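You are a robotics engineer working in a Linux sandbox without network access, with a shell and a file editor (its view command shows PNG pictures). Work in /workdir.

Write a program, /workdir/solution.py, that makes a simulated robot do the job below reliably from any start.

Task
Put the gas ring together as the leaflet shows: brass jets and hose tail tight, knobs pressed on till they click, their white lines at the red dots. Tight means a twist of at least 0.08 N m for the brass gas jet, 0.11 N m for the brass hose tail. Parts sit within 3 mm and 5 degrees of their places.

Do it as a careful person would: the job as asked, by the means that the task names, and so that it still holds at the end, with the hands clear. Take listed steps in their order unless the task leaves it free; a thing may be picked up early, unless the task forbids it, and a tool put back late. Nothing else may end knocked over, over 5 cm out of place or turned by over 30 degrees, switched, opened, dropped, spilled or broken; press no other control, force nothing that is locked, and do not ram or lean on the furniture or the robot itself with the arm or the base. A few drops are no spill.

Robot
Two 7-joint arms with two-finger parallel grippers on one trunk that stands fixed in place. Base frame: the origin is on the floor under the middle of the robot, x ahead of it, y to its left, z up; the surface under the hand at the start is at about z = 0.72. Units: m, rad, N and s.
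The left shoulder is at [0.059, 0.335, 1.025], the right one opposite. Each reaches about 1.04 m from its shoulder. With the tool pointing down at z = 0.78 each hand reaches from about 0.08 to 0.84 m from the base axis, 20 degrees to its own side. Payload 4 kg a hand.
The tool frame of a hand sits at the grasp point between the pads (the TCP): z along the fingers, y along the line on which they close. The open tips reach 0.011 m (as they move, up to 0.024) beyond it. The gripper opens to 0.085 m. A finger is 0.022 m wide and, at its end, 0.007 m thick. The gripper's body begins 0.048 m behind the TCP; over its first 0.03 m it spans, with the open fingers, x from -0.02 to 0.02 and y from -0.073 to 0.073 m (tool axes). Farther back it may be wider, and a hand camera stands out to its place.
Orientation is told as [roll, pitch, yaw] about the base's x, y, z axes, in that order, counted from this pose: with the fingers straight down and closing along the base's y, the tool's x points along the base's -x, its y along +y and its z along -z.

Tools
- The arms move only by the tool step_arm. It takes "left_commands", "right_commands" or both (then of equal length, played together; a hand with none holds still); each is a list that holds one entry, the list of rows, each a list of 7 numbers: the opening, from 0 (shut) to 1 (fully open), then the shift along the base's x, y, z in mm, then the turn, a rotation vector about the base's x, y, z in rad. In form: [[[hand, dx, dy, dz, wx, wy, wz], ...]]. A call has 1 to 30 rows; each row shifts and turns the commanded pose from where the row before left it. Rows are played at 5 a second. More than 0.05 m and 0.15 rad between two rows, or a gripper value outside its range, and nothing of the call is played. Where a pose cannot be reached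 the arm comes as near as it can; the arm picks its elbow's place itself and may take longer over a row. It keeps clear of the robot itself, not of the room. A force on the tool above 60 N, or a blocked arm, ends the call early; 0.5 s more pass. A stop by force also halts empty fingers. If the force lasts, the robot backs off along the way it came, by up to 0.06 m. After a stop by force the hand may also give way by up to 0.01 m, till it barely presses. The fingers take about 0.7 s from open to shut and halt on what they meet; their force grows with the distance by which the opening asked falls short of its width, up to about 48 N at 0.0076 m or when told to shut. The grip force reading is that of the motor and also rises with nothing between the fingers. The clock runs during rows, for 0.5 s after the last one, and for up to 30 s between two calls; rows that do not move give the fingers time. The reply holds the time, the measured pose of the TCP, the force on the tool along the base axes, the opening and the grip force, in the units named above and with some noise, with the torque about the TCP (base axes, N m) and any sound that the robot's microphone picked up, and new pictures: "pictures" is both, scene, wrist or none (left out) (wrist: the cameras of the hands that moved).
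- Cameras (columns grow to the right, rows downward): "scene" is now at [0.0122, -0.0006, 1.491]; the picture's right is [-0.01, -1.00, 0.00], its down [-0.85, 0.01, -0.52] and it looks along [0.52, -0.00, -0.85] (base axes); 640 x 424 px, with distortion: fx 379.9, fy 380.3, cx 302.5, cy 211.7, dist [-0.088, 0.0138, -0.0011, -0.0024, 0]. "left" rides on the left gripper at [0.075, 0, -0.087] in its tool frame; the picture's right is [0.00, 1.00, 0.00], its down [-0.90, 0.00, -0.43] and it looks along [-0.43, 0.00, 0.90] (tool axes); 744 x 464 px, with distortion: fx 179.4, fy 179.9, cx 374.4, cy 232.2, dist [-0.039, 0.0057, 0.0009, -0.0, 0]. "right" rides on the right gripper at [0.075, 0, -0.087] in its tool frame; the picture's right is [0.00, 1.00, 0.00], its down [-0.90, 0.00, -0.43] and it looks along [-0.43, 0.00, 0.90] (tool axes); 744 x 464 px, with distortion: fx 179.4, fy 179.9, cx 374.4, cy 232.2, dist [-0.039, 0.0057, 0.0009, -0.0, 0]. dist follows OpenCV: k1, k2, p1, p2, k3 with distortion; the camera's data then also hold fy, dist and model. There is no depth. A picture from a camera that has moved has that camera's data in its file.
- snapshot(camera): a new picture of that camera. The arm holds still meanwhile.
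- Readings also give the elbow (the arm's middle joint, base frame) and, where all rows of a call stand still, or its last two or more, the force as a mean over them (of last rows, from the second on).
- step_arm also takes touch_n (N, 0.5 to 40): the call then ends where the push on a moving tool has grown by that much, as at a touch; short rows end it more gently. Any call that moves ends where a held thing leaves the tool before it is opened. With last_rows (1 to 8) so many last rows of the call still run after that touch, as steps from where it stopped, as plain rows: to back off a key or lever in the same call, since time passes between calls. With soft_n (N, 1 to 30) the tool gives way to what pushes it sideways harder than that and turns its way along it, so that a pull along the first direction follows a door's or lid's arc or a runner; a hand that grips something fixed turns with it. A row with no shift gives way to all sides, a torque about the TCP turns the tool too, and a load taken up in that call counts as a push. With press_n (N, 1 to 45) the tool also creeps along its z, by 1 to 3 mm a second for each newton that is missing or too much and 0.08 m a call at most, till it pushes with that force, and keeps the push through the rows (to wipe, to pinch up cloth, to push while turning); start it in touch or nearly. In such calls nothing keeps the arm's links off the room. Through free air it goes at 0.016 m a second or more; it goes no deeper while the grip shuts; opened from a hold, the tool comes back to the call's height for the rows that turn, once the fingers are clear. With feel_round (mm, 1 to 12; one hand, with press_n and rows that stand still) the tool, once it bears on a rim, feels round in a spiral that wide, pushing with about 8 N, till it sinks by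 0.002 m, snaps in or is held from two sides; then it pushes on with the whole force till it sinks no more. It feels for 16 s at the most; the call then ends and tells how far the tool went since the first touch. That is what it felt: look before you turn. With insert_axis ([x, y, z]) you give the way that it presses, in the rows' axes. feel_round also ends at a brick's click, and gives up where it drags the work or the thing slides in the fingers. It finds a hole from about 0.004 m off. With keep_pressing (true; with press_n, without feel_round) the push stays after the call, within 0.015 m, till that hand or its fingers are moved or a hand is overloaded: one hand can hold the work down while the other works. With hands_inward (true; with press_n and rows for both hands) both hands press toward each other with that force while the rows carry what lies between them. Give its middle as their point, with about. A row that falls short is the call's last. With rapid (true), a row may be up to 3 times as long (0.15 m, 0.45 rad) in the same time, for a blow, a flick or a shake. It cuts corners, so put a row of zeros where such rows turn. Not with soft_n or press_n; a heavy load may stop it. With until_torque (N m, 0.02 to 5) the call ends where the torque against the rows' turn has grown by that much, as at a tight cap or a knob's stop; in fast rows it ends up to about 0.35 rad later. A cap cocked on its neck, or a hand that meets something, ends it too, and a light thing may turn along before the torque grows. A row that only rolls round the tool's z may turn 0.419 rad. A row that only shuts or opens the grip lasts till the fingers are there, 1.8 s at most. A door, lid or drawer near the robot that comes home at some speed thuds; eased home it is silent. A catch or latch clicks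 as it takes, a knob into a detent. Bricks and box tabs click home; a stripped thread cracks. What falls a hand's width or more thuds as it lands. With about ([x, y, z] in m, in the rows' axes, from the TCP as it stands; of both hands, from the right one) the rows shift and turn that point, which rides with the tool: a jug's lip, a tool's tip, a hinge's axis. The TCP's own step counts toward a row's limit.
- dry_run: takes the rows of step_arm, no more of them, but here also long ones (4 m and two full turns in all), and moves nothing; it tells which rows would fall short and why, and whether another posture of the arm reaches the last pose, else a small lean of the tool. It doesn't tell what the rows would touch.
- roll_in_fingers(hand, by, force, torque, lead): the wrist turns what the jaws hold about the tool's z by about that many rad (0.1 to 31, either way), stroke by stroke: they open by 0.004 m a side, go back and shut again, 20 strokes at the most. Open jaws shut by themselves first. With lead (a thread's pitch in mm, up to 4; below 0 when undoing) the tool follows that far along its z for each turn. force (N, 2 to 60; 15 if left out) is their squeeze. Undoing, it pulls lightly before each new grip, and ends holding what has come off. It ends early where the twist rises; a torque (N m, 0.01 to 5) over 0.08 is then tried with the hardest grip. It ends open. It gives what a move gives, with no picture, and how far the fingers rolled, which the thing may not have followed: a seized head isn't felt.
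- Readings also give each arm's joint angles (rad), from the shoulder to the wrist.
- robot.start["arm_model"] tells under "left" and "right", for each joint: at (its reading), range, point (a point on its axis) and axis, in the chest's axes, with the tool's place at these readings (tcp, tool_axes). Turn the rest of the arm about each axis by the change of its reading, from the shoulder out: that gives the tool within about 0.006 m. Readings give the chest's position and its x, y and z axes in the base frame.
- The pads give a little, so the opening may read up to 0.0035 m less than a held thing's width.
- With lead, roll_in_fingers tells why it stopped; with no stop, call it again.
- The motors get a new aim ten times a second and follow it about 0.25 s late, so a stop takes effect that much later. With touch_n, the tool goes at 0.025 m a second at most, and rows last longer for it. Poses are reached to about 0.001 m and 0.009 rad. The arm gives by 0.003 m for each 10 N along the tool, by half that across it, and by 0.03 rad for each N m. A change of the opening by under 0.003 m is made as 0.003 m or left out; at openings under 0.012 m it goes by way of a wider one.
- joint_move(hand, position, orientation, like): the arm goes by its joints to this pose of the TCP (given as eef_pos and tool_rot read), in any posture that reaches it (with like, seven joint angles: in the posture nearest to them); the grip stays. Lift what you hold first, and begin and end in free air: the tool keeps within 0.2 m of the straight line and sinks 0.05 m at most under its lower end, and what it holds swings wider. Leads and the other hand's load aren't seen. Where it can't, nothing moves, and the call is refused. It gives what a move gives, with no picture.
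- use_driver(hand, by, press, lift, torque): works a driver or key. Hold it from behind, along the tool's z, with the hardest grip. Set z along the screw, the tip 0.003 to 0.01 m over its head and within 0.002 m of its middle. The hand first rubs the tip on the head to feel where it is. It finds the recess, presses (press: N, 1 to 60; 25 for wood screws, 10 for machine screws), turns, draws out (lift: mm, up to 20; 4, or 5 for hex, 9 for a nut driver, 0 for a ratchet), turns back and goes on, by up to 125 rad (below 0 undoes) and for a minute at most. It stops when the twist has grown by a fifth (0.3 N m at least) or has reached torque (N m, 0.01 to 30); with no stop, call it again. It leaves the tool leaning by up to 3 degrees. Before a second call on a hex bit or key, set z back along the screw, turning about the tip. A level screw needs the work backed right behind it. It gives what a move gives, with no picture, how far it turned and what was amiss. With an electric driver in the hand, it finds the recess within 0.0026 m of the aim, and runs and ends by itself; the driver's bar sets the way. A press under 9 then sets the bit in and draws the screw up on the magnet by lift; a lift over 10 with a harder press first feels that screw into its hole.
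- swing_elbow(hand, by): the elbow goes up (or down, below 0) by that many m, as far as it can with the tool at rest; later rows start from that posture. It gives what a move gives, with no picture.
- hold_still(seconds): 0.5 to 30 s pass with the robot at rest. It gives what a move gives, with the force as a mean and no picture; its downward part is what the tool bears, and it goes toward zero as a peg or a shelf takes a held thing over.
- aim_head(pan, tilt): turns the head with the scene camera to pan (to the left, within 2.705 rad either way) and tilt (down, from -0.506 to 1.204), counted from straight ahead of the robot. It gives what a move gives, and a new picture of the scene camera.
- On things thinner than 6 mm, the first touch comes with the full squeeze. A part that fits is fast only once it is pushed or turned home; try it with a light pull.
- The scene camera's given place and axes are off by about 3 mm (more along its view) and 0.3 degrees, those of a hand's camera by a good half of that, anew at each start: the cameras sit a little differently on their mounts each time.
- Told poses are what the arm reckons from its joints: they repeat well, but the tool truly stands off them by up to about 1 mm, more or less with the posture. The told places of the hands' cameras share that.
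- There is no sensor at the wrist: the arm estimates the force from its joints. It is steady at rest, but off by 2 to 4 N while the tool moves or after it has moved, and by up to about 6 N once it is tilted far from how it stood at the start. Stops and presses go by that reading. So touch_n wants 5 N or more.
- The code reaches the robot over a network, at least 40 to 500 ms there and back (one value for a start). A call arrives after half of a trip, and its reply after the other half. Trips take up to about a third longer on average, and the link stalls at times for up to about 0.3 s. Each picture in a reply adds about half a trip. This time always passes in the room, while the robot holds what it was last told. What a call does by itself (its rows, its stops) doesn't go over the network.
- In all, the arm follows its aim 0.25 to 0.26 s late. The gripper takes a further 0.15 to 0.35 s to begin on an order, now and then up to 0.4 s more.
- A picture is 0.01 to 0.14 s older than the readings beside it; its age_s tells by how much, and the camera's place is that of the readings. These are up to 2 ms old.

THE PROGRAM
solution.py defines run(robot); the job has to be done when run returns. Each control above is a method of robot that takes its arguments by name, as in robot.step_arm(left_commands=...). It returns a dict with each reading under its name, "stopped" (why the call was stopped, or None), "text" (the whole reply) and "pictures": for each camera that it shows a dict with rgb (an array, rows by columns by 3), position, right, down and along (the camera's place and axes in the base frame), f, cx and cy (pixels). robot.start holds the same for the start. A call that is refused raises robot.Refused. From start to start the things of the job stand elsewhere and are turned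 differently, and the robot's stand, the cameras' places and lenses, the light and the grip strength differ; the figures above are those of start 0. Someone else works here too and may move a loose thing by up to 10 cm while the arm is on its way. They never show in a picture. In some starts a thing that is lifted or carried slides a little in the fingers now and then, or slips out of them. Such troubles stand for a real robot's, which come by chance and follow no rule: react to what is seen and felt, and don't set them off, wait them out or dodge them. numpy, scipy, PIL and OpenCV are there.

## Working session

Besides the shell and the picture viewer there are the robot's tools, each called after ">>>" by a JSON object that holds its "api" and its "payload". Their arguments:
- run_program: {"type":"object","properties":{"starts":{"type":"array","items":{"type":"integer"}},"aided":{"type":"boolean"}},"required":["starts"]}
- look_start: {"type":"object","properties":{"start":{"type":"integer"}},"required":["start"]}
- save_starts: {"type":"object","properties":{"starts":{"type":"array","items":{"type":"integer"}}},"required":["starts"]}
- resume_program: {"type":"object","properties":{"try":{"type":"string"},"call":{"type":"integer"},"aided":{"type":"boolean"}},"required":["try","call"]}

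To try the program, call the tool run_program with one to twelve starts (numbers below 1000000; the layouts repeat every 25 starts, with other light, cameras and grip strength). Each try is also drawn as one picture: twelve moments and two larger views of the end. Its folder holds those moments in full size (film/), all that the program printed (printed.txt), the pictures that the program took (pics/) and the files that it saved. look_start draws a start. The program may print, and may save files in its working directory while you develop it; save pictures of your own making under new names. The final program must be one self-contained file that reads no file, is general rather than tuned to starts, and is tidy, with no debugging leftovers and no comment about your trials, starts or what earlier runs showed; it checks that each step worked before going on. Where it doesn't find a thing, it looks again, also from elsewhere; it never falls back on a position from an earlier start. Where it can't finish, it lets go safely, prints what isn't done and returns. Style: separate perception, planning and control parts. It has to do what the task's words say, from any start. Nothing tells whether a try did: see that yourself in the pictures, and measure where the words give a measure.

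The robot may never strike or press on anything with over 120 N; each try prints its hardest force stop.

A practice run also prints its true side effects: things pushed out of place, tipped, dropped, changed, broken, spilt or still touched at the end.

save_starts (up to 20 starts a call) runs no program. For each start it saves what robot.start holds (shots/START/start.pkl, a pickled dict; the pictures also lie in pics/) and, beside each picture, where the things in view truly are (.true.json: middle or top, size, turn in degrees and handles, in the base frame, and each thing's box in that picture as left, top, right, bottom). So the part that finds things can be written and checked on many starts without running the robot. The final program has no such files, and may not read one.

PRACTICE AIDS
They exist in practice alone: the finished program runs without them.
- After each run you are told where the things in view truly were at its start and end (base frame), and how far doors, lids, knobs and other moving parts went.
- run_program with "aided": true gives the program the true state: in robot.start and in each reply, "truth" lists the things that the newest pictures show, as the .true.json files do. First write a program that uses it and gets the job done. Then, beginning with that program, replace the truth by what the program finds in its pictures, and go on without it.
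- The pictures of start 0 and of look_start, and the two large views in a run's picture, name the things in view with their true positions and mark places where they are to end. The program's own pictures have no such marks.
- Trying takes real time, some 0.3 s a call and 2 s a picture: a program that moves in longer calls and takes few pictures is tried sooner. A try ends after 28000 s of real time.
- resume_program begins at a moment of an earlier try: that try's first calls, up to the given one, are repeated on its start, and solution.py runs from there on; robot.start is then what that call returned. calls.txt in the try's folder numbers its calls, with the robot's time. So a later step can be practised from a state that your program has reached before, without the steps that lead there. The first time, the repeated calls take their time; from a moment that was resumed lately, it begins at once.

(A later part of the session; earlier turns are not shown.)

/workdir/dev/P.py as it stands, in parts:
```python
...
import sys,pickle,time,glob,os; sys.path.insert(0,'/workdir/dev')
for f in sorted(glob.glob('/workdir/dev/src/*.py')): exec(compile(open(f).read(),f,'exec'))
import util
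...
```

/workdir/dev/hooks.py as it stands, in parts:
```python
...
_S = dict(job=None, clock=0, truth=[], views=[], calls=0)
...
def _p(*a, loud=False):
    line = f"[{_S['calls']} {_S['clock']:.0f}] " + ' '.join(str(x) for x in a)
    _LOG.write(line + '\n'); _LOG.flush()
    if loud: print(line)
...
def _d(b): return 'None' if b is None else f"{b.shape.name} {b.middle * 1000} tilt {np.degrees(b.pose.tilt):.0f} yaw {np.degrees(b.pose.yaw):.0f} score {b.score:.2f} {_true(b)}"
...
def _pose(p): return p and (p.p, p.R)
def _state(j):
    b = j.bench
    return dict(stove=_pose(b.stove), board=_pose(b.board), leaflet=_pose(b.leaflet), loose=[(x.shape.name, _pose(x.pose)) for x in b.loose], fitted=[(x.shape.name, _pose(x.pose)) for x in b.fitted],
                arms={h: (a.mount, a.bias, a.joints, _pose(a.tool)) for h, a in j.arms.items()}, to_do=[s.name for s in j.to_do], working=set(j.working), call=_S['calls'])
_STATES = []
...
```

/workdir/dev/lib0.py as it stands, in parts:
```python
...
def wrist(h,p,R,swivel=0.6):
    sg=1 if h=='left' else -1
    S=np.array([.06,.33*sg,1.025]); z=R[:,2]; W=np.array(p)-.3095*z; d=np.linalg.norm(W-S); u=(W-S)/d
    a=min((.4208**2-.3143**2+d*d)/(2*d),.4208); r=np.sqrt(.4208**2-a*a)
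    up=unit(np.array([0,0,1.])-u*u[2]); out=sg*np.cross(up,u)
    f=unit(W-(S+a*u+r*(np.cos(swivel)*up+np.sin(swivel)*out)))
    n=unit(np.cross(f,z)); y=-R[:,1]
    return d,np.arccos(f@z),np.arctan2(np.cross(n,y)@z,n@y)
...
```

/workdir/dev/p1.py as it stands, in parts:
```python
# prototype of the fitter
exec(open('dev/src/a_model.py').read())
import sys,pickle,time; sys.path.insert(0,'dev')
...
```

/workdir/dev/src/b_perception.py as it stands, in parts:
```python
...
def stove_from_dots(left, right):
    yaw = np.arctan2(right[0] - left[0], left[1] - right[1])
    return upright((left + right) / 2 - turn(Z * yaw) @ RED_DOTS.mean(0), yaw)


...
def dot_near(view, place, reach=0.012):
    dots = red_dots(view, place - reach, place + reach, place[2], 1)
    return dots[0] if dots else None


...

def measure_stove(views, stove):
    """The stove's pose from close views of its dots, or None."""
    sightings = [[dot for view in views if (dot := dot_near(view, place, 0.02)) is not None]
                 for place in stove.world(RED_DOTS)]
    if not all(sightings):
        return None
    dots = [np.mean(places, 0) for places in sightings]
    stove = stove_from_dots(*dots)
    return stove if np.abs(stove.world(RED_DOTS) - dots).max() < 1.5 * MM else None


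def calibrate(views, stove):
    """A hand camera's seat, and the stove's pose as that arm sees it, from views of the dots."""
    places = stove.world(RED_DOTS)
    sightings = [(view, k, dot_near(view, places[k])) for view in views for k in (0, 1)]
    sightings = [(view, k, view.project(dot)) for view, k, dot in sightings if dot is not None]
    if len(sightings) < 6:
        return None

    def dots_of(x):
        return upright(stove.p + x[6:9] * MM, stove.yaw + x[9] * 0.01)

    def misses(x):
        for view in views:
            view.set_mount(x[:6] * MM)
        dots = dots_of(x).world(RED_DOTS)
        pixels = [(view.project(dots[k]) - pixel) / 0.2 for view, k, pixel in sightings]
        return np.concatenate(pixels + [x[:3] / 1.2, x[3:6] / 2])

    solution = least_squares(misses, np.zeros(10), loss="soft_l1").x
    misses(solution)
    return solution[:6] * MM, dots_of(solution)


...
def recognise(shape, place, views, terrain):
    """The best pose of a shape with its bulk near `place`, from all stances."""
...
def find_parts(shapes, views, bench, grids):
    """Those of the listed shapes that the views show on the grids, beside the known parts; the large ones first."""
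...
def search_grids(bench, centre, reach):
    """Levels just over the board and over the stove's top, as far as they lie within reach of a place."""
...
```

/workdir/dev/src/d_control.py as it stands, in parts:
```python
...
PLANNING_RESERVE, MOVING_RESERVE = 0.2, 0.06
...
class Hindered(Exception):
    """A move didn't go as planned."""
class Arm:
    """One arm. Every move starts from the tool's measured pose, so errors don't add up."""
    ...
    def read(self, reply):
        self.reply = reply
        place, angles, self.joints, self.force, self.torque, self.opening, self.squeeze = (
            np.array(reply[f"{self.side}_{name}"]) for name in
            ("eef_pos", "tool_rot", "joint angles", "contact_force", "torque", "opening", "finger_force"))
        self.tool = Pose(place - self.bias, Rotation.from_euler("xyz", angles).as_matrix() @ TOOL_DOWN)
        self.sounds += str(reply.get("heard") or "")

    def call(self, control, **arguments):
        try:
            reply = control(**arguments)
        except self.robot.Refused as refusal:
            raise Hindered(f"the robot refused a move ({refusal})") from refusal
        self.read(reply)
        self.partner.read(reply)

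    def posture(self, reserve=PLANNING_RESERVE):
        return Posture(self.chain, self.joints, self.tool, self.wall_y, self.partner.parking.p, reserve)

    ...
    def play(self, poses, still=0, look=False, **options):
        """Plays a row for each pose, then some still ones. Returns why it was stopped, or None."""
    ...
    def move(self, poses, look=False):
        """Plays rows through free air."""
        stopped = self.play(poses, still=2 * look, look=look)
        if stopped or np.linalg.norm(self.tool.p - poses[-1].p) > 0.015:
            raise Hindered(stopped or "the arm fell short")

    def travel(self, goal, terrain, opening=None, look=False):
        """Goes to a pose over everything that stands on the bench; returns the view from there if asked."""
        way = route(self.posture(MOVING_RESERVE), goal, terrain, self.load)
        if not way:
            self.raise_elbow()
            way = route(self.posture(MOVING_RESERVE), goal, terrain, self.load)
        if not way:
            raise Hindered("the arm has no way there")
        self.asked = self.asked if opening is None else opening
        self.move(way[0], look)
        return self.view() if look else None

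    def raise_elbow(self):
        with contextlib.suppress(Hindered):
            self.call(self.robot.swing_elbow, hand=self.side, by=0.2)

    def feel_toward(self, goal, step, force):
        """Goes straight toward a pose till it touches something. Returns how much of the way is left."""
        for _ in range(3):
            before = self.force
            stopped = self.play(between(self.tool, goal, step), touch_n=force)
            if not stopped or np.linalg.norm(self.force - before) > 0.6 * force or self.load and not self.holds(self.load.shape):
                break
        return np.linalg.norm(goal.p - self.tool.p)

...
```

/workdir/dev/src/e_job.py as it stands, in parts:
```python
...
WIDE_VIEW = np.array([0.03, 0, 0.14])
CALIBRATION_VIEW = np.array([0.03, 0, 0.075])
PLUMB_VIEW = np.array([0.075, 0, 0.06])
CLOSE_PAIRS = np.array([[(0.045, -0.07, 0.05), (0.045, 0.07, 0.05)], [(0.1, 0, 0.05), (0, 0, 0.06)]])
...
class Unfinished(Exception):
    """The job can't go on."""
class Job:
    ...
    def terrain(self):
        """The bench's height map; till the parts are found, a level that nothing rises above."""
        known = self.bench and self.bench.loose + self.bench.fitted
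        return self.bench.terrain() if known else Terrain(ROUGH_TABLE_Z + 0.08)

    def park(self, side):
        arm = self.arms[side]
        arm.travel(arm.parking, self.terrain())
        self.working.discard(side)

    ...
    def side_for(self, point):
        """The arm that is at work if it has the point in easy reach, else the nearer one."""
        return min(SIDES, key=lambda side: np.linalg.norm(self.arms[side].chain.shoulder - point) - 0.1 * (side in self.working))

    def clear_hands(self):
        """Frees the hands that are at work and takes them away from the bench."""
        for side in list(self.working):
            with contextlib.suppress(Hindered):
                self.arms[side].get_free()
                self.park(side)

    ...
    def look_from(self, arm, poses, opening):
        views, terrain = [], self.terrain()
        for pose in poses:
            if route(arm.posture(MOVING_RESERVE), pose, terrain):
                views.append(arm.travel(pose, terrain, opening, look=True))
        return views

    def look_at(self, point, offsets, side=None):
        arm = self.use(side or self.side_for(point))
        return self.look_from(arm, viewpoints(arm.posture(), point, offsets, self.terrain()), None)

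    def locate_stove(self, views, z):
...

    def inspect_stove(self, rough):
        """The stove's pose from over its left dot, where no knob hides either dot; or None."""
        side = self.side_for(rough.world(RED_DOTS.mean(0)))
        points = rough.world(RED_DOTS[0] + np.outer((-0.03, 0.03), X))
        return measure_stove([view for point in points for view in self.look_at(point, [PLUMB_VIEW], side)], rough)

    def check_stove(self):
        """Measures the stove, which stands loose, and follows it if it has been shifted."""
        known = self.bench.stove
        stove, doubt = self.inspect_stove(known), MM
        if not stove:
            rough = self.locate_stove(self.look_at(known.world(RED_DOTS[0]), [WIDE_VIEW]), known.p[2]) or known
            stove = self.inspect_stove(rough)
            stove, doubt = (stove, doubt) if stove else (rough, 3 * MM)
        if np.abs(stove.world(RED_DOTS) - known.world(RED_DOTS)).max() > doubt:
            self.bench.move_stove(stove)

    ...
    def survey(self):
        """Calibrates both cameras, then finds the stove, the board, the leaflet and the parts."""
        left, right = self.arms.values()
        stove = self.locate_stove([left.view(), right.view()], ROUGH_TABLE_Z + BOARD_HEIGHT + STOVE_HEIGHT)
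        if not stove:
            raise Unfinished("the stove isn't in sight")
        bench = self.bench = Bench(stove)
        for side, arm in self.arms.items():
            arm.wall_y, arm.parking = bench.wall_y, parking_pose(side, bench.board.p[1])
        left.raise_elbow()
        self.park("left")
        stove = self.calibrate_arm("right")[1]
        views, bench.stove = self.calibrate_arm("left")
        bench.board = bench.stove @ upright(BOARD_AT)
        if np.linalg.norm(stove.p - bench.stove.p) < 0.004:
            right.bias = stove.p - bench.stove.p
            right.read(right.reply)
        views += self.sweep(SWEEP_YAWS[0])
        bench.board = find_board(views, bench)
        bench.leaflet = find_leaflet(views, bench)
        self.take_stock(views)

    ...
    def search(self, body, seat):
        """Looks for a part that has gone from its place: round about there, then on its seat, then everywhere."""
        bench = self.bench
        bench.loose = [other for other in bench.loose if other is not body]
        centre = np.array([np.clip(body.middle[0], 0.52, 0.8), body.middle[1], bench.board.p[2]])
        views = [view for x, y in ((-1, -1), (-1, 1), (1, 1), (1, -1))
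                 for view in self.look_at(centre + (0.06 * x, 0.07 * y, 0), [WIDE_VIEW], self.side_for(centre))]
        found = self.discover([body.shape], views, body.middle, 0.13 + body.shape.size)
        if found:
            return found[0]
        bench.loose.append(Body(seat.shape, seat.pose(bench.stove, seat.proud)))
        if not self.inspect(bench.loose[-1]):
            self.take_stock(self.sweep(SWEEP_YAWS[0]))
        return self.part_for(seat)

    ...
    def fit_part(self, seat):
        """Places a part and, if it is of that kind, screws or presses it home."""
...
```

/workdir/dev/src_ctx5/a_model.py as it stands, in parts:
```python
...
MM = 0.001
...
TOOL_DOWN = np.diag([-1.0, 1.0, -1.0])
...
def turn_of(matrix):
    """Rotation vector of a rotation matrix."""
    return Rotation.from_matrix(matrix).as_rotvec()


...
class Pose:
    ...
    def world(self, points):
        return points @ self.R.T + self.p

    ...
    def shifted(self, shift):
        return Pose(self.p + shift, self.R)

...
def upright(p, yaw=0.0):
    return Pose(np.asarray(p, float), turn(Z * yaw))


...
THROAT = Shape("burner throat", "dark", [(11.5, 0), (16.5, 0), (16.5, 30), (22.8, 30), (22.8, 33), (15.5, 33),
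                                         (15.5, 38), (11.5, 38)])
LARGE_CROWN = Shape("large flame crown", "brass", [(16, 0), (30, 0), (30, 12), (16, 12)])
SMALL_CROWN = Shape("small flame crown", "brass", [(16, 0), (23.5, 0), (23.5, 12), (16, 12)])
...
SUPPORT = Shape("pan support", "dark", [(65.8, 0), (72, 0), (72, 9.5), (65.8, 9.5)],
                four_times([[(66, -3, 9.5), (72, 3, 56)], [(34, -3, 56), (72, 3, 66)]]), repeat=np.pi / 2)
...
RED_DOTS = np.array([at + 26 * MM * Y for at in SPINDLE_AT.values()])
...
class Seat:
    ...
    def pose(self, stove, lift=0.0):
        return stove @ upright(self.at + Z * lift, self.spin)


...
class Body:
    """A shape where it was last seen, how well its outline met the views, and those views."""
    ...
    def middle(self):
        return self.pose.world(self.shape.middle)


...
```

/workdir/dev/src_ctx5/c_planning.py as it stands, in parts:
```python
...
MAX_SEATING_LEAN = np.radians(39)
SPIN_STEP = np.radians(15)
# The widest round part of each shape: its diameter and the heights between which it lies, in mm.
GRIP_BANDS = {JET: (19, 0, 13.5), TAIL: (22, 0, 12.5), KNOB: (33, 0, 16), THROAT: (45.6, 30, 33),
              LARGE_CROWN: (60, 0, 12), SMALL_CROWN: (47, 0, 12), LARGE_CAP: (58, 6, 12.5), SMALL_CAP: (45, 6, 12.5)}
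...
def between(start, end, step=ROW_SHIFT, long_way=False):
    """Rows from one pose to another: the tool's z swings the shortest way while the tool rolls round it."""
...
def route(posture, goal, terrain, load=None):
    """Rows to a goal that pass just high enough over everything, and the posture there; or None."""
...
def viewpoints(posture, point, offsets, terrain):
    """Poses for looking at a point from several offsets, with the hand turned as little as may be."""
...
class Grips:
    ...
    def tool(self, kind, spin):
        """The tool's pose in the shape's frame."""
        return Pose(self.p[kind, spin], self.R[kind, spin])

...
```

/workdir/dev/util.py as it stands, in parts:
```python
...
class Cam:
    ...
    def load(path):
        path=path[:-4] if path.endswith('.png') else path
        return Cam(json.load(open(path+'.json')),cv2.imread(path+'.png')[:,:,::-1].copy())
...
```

View /workdir/dev/v/a.png

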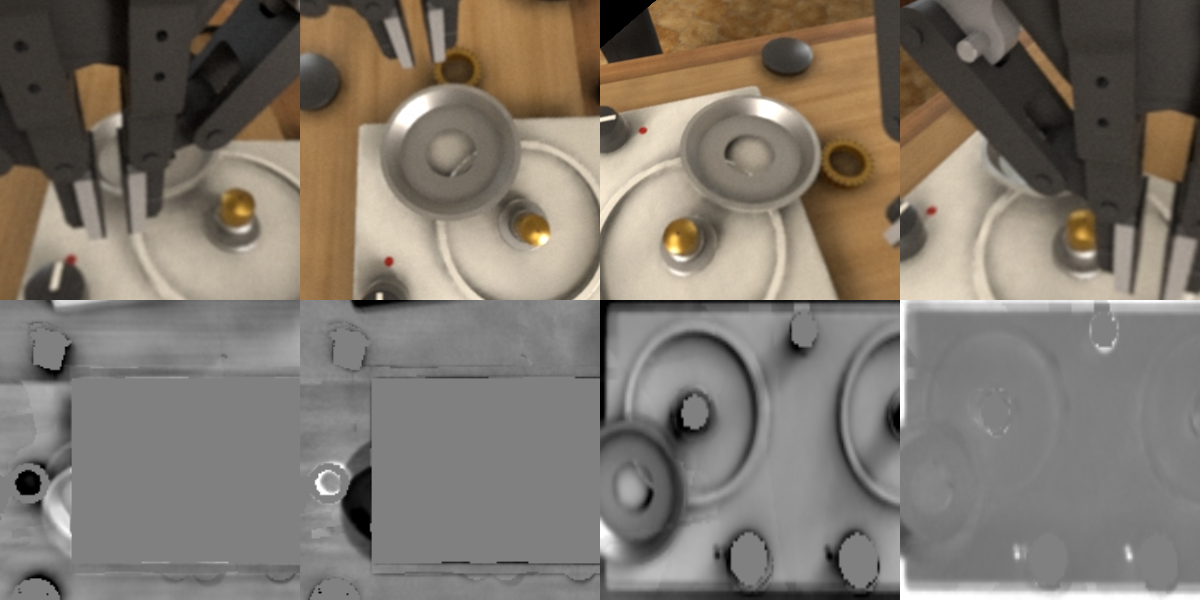

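```bash
cd /workdir && python - <<'EOF'
import pickle,json,glob
f=sorted(glob.glob('runs/015_start46/pics/*true*'))[-3:]; print(f)
L=pickle.load(open('runs/015_start46/log.pkl','rb'))
for e in L['views']:
    if e['call']==339:
        for t in e['truth'][:20]: print(t)
EOF
sed -n 1,200p dev/util.py | head -60
```

```text
[]
{'name': 'burner drip ring', 'centre': [0.665, 0.195, 0.784], 'size': [0.1, 0.1, 0.015], 'yaw': -151.0, 'tilt': 6, 'foot_top_z': [0.77, 0.798]}
{'name': 'burner throat', 'centre': [0.836, 0.258, 0.741], 'size': [0.046, 0.046, 0.038], 'yaw': 49.0, 'tilt': 80, 'foot_top_z': [0.709, 0.772]}
{'name': 'large flame crown', 'centre': [0.675, -0.197, 0.736], 'size': [0.06, 0.06, 0.012], 'yaw': -90.0, 'tilt': 0, 'foot_top_z': [0.73, 0.742]}
{'name': 'large burner cap', 'centre': [0.532, 0.275, 0.737], 'size': [0.058, 0.058, 0.015], 'yaw': 7.0, 'tilt': 0, 'foot_top_z': [0.73, 0.745]}
{'name': 'round pan support', 'centre': [0.78, 0.436, 0.761], 'size': [0.144, 0.144, 0.066], 'yaw': 23.0, 'tilt': 7, 'foot_top_z': [0.719, 0.804]}
{'name': 'burner drip ring', 'centre': [0.563, -0.388, 0.737], 'size': [0.1, 0.1, 0.015], 'yaw': 24.0, 'tilt': 0, 'foot_top_z': [0.73, 0.745]}
{'name': 'burner throat', 'centre': [0.839, -0.131, 0.739], 'size': [0.046, 0.046, 0.038], 'yaw': 59.0, 'tilt': 0, 'foot_top_z': [0.72, 0.758]}
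{'name': 'small flame crown', 'centre': [0.675, 0.283, 0.736], 'size': [0.047, 0.047, 0.012], 'yaw': -90.0, 'tilt': 0, 'foot_top_z': [0.73, 0.742]}
{'name': 'small burner cap', 'centre': [0.575, -0.219, 0.737], 'size': [0.045, 0.045, 0.015], 'yaw': -90.0, 'tilt': 0, 'foot_top_z': [0.73, 0.745]}
{'name': 'round pan support', 'centre': [0.723, -0.319, 0.763], 'size': [0.144, 0.144, 0.066], 'yaw': -90.0, 'tilt': 0, 'foot_top_z': [0.73, 0.796]}
{'name': 'brass gas jet', 'centre': [0.717, 0.14, 0.795], 'size': [0.019, 0.019, 0.018], 'yaw': -87.0, 'tilt': 0, 'foot_top_z': [0.786, 0.804]}
{'name': 'gas ring knob', 'centre': [0.618, 0.091, 0.785], 'size': [0.033, 0.033, 0.02], 'yaw': -91.0, 'tilt': 0, 'foot_top_z': [0.775, 0.795]}
{'name': 'brass gas jet', 'centre': [0.717, -0.054, 0.795], 'size': [0.019, 0.019, 0.018], 'yaw': -111.0, 'tilt': 0, 'foot_top_z': [0.786, 0.804]}
{'name': 'gas ring knob', 'centre': [0.618, -0.006, 0.785], 'size': [0.033, 0.033, 0.02], 'yaw': -90.0, 'tilt': 0, 'foot_top_z': [0.775, 0.795]}
{'name': 'brass hose tail', 'centre': [0.773, 0.043, 0.794], 'size': [0.022, 0.022, 0.036], 'yaw': 123.0, 'tilt': 0, 'foot_top_z': [0.776, 0.812]}
{'name': 'table gas ring', 'centre': [0.693, 0.043, 0.761], 'size': [0.36, 0.204, 0.063], 'yaw': -90.0, 'tilt': 0, 'foot_top_z': [0.73, 0.793]}
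import cv2, numpy as np, json, pickle, glob, os
def crop(path,box,s,out):
    im=cv2.imread(path); x0,y0,x1,y1=box
    c=cv2.resize(im[y0:y1,x0:x1],None,fx=s,fy=s,interpolation=cv2.INTER_CUBIC); cv2.imwrite(out,c)
def grid(ims,n,out):
    h=max(i.shape[0] for i in ims); w=max(i.shape[1] for i in ims)
    rows=(len(ims)+n-1)//n
    G=np.zeros((rows*h,n*w,3),np.uint8)
    for k,i in enumerate(ims):
        if i.ndim==2: i=cv2.cvtColor(i,cv2.COLOR_GRAY2BGR)
        G[k//n*h:k//n*h+i.shape[0],k%n*w:k%n*w+i.shape[1]]=i
    cv2.imwrite(out,G)
class Cam:
    def __init__(s,d,rgb=None):
        s.p=np.array(d['position'],float); s.R=np.array([d['right'],d['down'],d['along']],float)
        u,_,vt=np.linalg.svd(s.R); s.R=u@vt
        s.K=np.array([[d['f'],0,d['cx']],[0,d.get('fy',d['f']),d['cy']],[0,0,1.]]); s.D=np.array(d.get('dist',[0]*5),float); s.rgb=rgb
    @staticmethod
    def load(path):
        path=path[:-4] if path.endswith('.png') else path
        return Cam(json.load(open(path+'.json')),cv2.imread(path+'.png')[:,:,::-1].copy())
    def proj(s,P):
        P=np.asarray(P,float); q=(P-s.p)@s.R.T; z=np.maximum(q[...,2],1e-6); x=q[...,0]/z; y=q[...,1]/z
        r2=x*x+y*y; k1,k2,p1,p2,k3=s.D; f=1+k1*r2+k2*r2*r2+k3*r2**3
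        return np.stack([s.K[0,0]*(x*f+2*p1*x*y+p2*(r2+2*x*x))+s.K[0,2], s.K[1,1]*(y*f+p1*(r2+2*y*y)+2*p2*x*y)+s.K[1,2]],-1)
    def ray(s,uv):
        uv=np.asarray(uv,float); n=cv2.undistortPointsIter(uv.reshape(-1,1,2),s.K,s.D,None,None,(3,40,1e-9)).reshape(-1,2)
        d=np.c_[n,np.ones(len(n))]@s.R; return (d/np.linalg.norm(d,axis=1,keepdims=True)).reshape(uv.shape[:-1]+(3,))
    def hit(s,uv,z):
        d=s.ray(uv); return s.p+d*((z-s.p[2])/d[...,2])[...,None]
def view(c,P,half,px=600,gam=0.75,axis_up=(0,0,1)):
    """virtual pinhole view centred on P; returns image and projector"""
    P=np.array(P,float); d=P-c.p; D=np.linalg.norm(d); d/=D
    r=np.cross(d,axis_up)
    if np.linalg.norm(r)<0.05: r=np.cross(d,[1,0,0])
    r/=np.linalg.norm(r); dn=np.cross(d,r)
    t=(np.arange(px)-(px-1)/2)*2*half/px
    G=P+t[None,:,None]*r+t[:,None,None]*dn
    uv=c.proj(G).astype(np.float32)
    im=cv2.remap(c.rgb,uv[...,0],uv[...,1],cv2.INTER_CUBIC)[:,:,::-1]
    im=(255*(im/255.)**gam).astype(np.uint8).copy()
    def pr(Q):
        q=np.asarray(Q,float)-c.p; k=D/(q@d)
        return np.stack([q@r*k,q@dn*k],-1)*px/(2*half)+(px-1)/2
    return im,pr
def circ(C,r,ax=(0,0,1),n=72):
    ax=np.array(ax,float); u=np.cross(ax,[1,0,0] if abs(ax[0])<0.8 else [0,1,0]); u/=np.linalg.norm(u); v=np.cross(ax,u)
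    a=np.linspace(0,2*np.pi,n); return np.array(C)+r*(np.cos(a)[:,None]*u+np.sin(a)[:,None]*v)
def draw(im,pts,col=(0,255,0),dots=True):
    if dots:
        for p in pts.reshape(-1,2):
            if np.all(np.abs(p)<5000): cv2.circle(im,(int(p[0]*16),int(p[1]*16)),14,col,-1,cv2.LINE_AA,4)
    else: cv2.polylines(im,[np.round(pts*16).astype(np.int32)],False,col,1,cv2.LINE_AA,4)
def tri(cams,uvs):
    A=np.zeros((3,3)); b=np.zeros(3); M=[]
    for c,uv in zip(cams,uvs):
        d=c.ray(np.array(uv,float)); m=np.eye(3)-np.outer(d,d); A+=m; b+=m@c.p; M.append(m)
    X=np.linalg.solve(A,b); return X,[np.linalg.norm(m@(X-c.p))*1000 for m,c in zip(M,cams)]
```

```bash
cd /workdir && cat > dev/ed.py <<'EOF'
A,B,C,D,E=['/workdir/dev/src/'+n for n in ('a_model.py','b_perception.py','c_planning.py','d_control.py','e_job.py')]
H='/workdir/dev/hooks.py'
def sub(path, old, new):
    s=open(path).read(); assert s.count(old)==1,(path,old[:60],s.count(old)); open(path,'w').write(s.replace(old,new))
def span(path, first, after, new):
    s=open(path).read(); assert s.count(first)==1,(path,first,s.count(first)); a=s.index(first); b=s.index(after,a+1) if after else len(s); open(path,'w').write(s[:a]+new+s[b:])
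EOF
python - <<'EOF'
exec(open('/workdir/dev/ed.py').read())
span(B,'def measure_stove(','def calibrate(','''def measure_stove(views, stove):
    """The stove's pose from a close view of each of its dots, or None."""
    dots = [dot_near(view, place, 0.02) for view, place in zip(views, stove.world(RED_DOTS))]
    if len(dots) < 2 or any(dot is None for dot in dots):
        return None
    stove = stove_from_dots(*dots)
    return stove if np.abs(stove.world(RED_DOTS) - dots).max() < 1.5 * MM else None


''')
span(E,'    def inspect_stove(','    def check_stove(','''    def inspect_stove(self, rough):
        """The stove's pose from a view over each dot, on the side away from its knob; or None."""
        side = self.side_for(rough.world(RED_DOTS.mean(0)))
        points = rough.world(RED_DOTS + 0.02 * Y)
        return measure_stove([view for point in points for view in self.look_at(point, [PLUMB_VIEW], side)], rough)

''')
sub(D,'''        if not way:
            self.raise_elbow()
            way = route''','''        if not way:
            self.park(terrain)
            way = route''')
span(D,'    def raise_elbow(','    def feel_toward(','''    def park(self, terrain):
        """Goes to the parking pose. The last of it is by the joints, which sets the elbow up and unwinds the wrist."""
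        way = route(self.posture(MOVING_RESERVE), self.parking, terrain, self.load)
        if way:
            self.move(way[0])
        else:
            self.play([self.tool.shifted(Z * (self.parking.p[2] - self.tool.p[2]))])
        if not way or np.abs(self.joints - PARKING_JOINTS).max() > 0.6:
            angles = Rotation.from_matrix(self.parking.R @ TOOL_DOWN).as_euler("xyz")
            self.call(self.robot.joint_move, hand=self.side, position=self.parking.p.tolist(),
                      orientation=angles.tolist(), like=PARKING_JOINTS.tolist())

''')
sub(C,'''SPIN_STEP = np.radians(15)
''','''SPIN_STEP = np.radians(15)
PARKING_JOINTS = np.array([0, 0.16, 0, 1.9, 0, 1.07, 1.45])
''')
sub(E,'''        arm = self.arms[side]
        arm.travel(arm.parking, self.terrain())
''','''        self.arms[side].park(self.terrain())
''')
sub(E,'''        left.raise_elbow()
        self.park("left")
''','''        self.park("left")
''')
sub(E,'''        return self.look_from(arm, viewpoints(arm.posture(), point, offsets, self.terrain()), None)
''','''        poses = viewpoints(arm.posture(), point, offsets, self.terrain())
        if not poses:
            arm.park(self.terrain())
            poses = viewpoints(arm.posture(), point, offsets, self.terrain())
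        return self.look_from(arm, poses, None)
''')
sub(E,'''CALIBRATION_VIEW =''','''SEARCH_VIEW = np.array([0.06, 0, 0.13])
CALIBRATION_VIEW =''')
sub(E,'(0.06 * x, 0.07 * y, 0), [WIDE_VIEW]','(0.06 * x, 0.07 * y, 0), [SEARCH_VIEW]')
EOF
cat > dev/drops.py <<'EOF'


# ======================= practice: let parts go on the way, to exercise the recovery =======================
_RNG = np.random.default_rng()
_DROP = dict(armed=False, events=[], count=0)
_deliver0, _move0 = Arm.deliver, Arm.move
def _deliver(a, goal, terrain, into_seat=False):
    _DROP['armed'] = into_seat and _DROP['count'] < 2 and _RNG.random() < (0.85, 0.5)[_DROP['count']]
    try: return _deliver0(a, goal, terrain, into_seat)
    finally: _DROP['armed'] = False
def _move(a, poses, look=False):
    if not (_DROP['armed'] and a.load and len(poses) > 3): return _move0(a, poses, look)
    _DROP['armed'] = False; _DROP['count'] += 1
    poses = between(a.tool, poses[0]) + poses[1:]
    k = int(_RNG.integers(1, len(poses) - 1)); poses = poses[:k + 3]
    rows = [[0.0 if i < k else min(1.0, (a.opening + 0.03) / 0.085), *((y.p - x.p) / MM).tolist(), *turn_of(y.R @ x.R.T).tolist()] for i, (x, y) in enumerate(zip([a.tool] + poses, poses))]
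    rows += [[rows[-1][0]] + [0.0] * 6] * 2
    while rows:
        a.call(a.robot.step_arm, **{f"{a.side}_commands": [rows[-30:] if len(rows) <= 30 else rows[:len(rows) - 20]]}); rows = [] if len(rows) <= 30 else rows[-20:]
    a.play([a.tool.shifted(Z * 0.03)]) if False else None
    _p('DROP', a.load.shape.name, 'row', k, 'at', (a.tool @ a.load.pose).p * 1000)
    a.asked = rows[0][0] if rows else min(0.085, float(a.opening))
    raise Hindered('dropped')
Arm.deliver, Arm.move = _deliver, _move
Job.tighten = lambda j, b, s: True
Job.check_stove0 = Job.check_stove
def _truth_of(j, shape):
    others = [b for b in j.bench.loose + j.bench.fitted if b.shape is shape]
    l = [t for t in _S['truth'] if shape.name in t['name'] and 'size' in t]
    l = [t for t in l if not any(np.linalg.norm(b.middle - t['centre']) < 0.008 for b in others)]
    return l[0] if l else None
def _search(j, body, seat):
    bench = j.bench
    bench.loose = [o for o in bench.loose if o is not body]
    state = _state(j)
    centre = np.array([np.clip(body.middle[0], 0.52, 0.8), body.middle[1], bench.board.p[2]])
    views = [v for x, y in ((-1, -1), (-1, 1), (1, 1), (1, -1)) for v in j.look_at(centre + (0.06 * x, 0.07 * y, 0), [SEARCH_VIEW], j.side_for(centre))]
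    t = _truth_of(j, body.shape)
    if not t: raise Unfinished('gone')
    found = find_parts([body.shape], views, bench, search_grids(bench, body.middle, 0.13 + body.shape.size))
    ok = bool(found) and np.linalg.norm(found[0].middle - t['centre']) < 0.012
    c = np.array(t['centre']); _p('LANDED', body.shape.name, c * 1000, 'tilt', t['tilt'], 'moved', (c - body.middle) * 1000, 'FOUND' if ok else 'MISSED')
    if c[2] < 0.7: raise Unfinished('on the floor')
    new = found[0] if ok else Body(body.shape, upright(c - body.shape.middle))
    bench.loose.append(new)
    close = []
    if not ok or t['tilt'] > 3:
        close = [v for pair in CLOSE_PAIRS for v in j.look_at(c, pair)]
        if not ok:
            b = recognise(body.shape, c, close + views, bench.terrain(without=new)); new.pose, new.views = b.pose, b.views
            _p('oracle', _d(b))
    _STATES.append(dict(state, drop=dict(shape=body.shape.name, seat=seat.name, last=_pose(body.pose), truth=t, views=[v.n for v in views], close=[v.n for v in close], found=ok)))
    return new
Job.search = _search
MAX_STEPS = 7
def _work(j):
    j.survey()
    while j.to_do:
        seat = j.to_do[0]; _DROP['count'] = 0
        try: j.fit_part(seat)
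        except (Unfinished, Hindered) as e:
            _p('GAVE UP', repr(e), loud=True); j.clear_hands()
            if seat.shape in (THROAT, LARGE_CROWN, SMALL_CROWN):
                j.to_do = [seat] + [s for s in j.to_do[1:] if s.name.split()[0] != seat.name.split()[0] or s.shape is SUPPORT]
        j.to_do.pop(0)
Job.work = _work
EOF
sed -i '/if False else None/d' dev/drops.py; dev/build.sh dev/hooks.py dev/drops.py && python -c "import solution"; rm -f log.txt
```

```text
1907 solution.py
```

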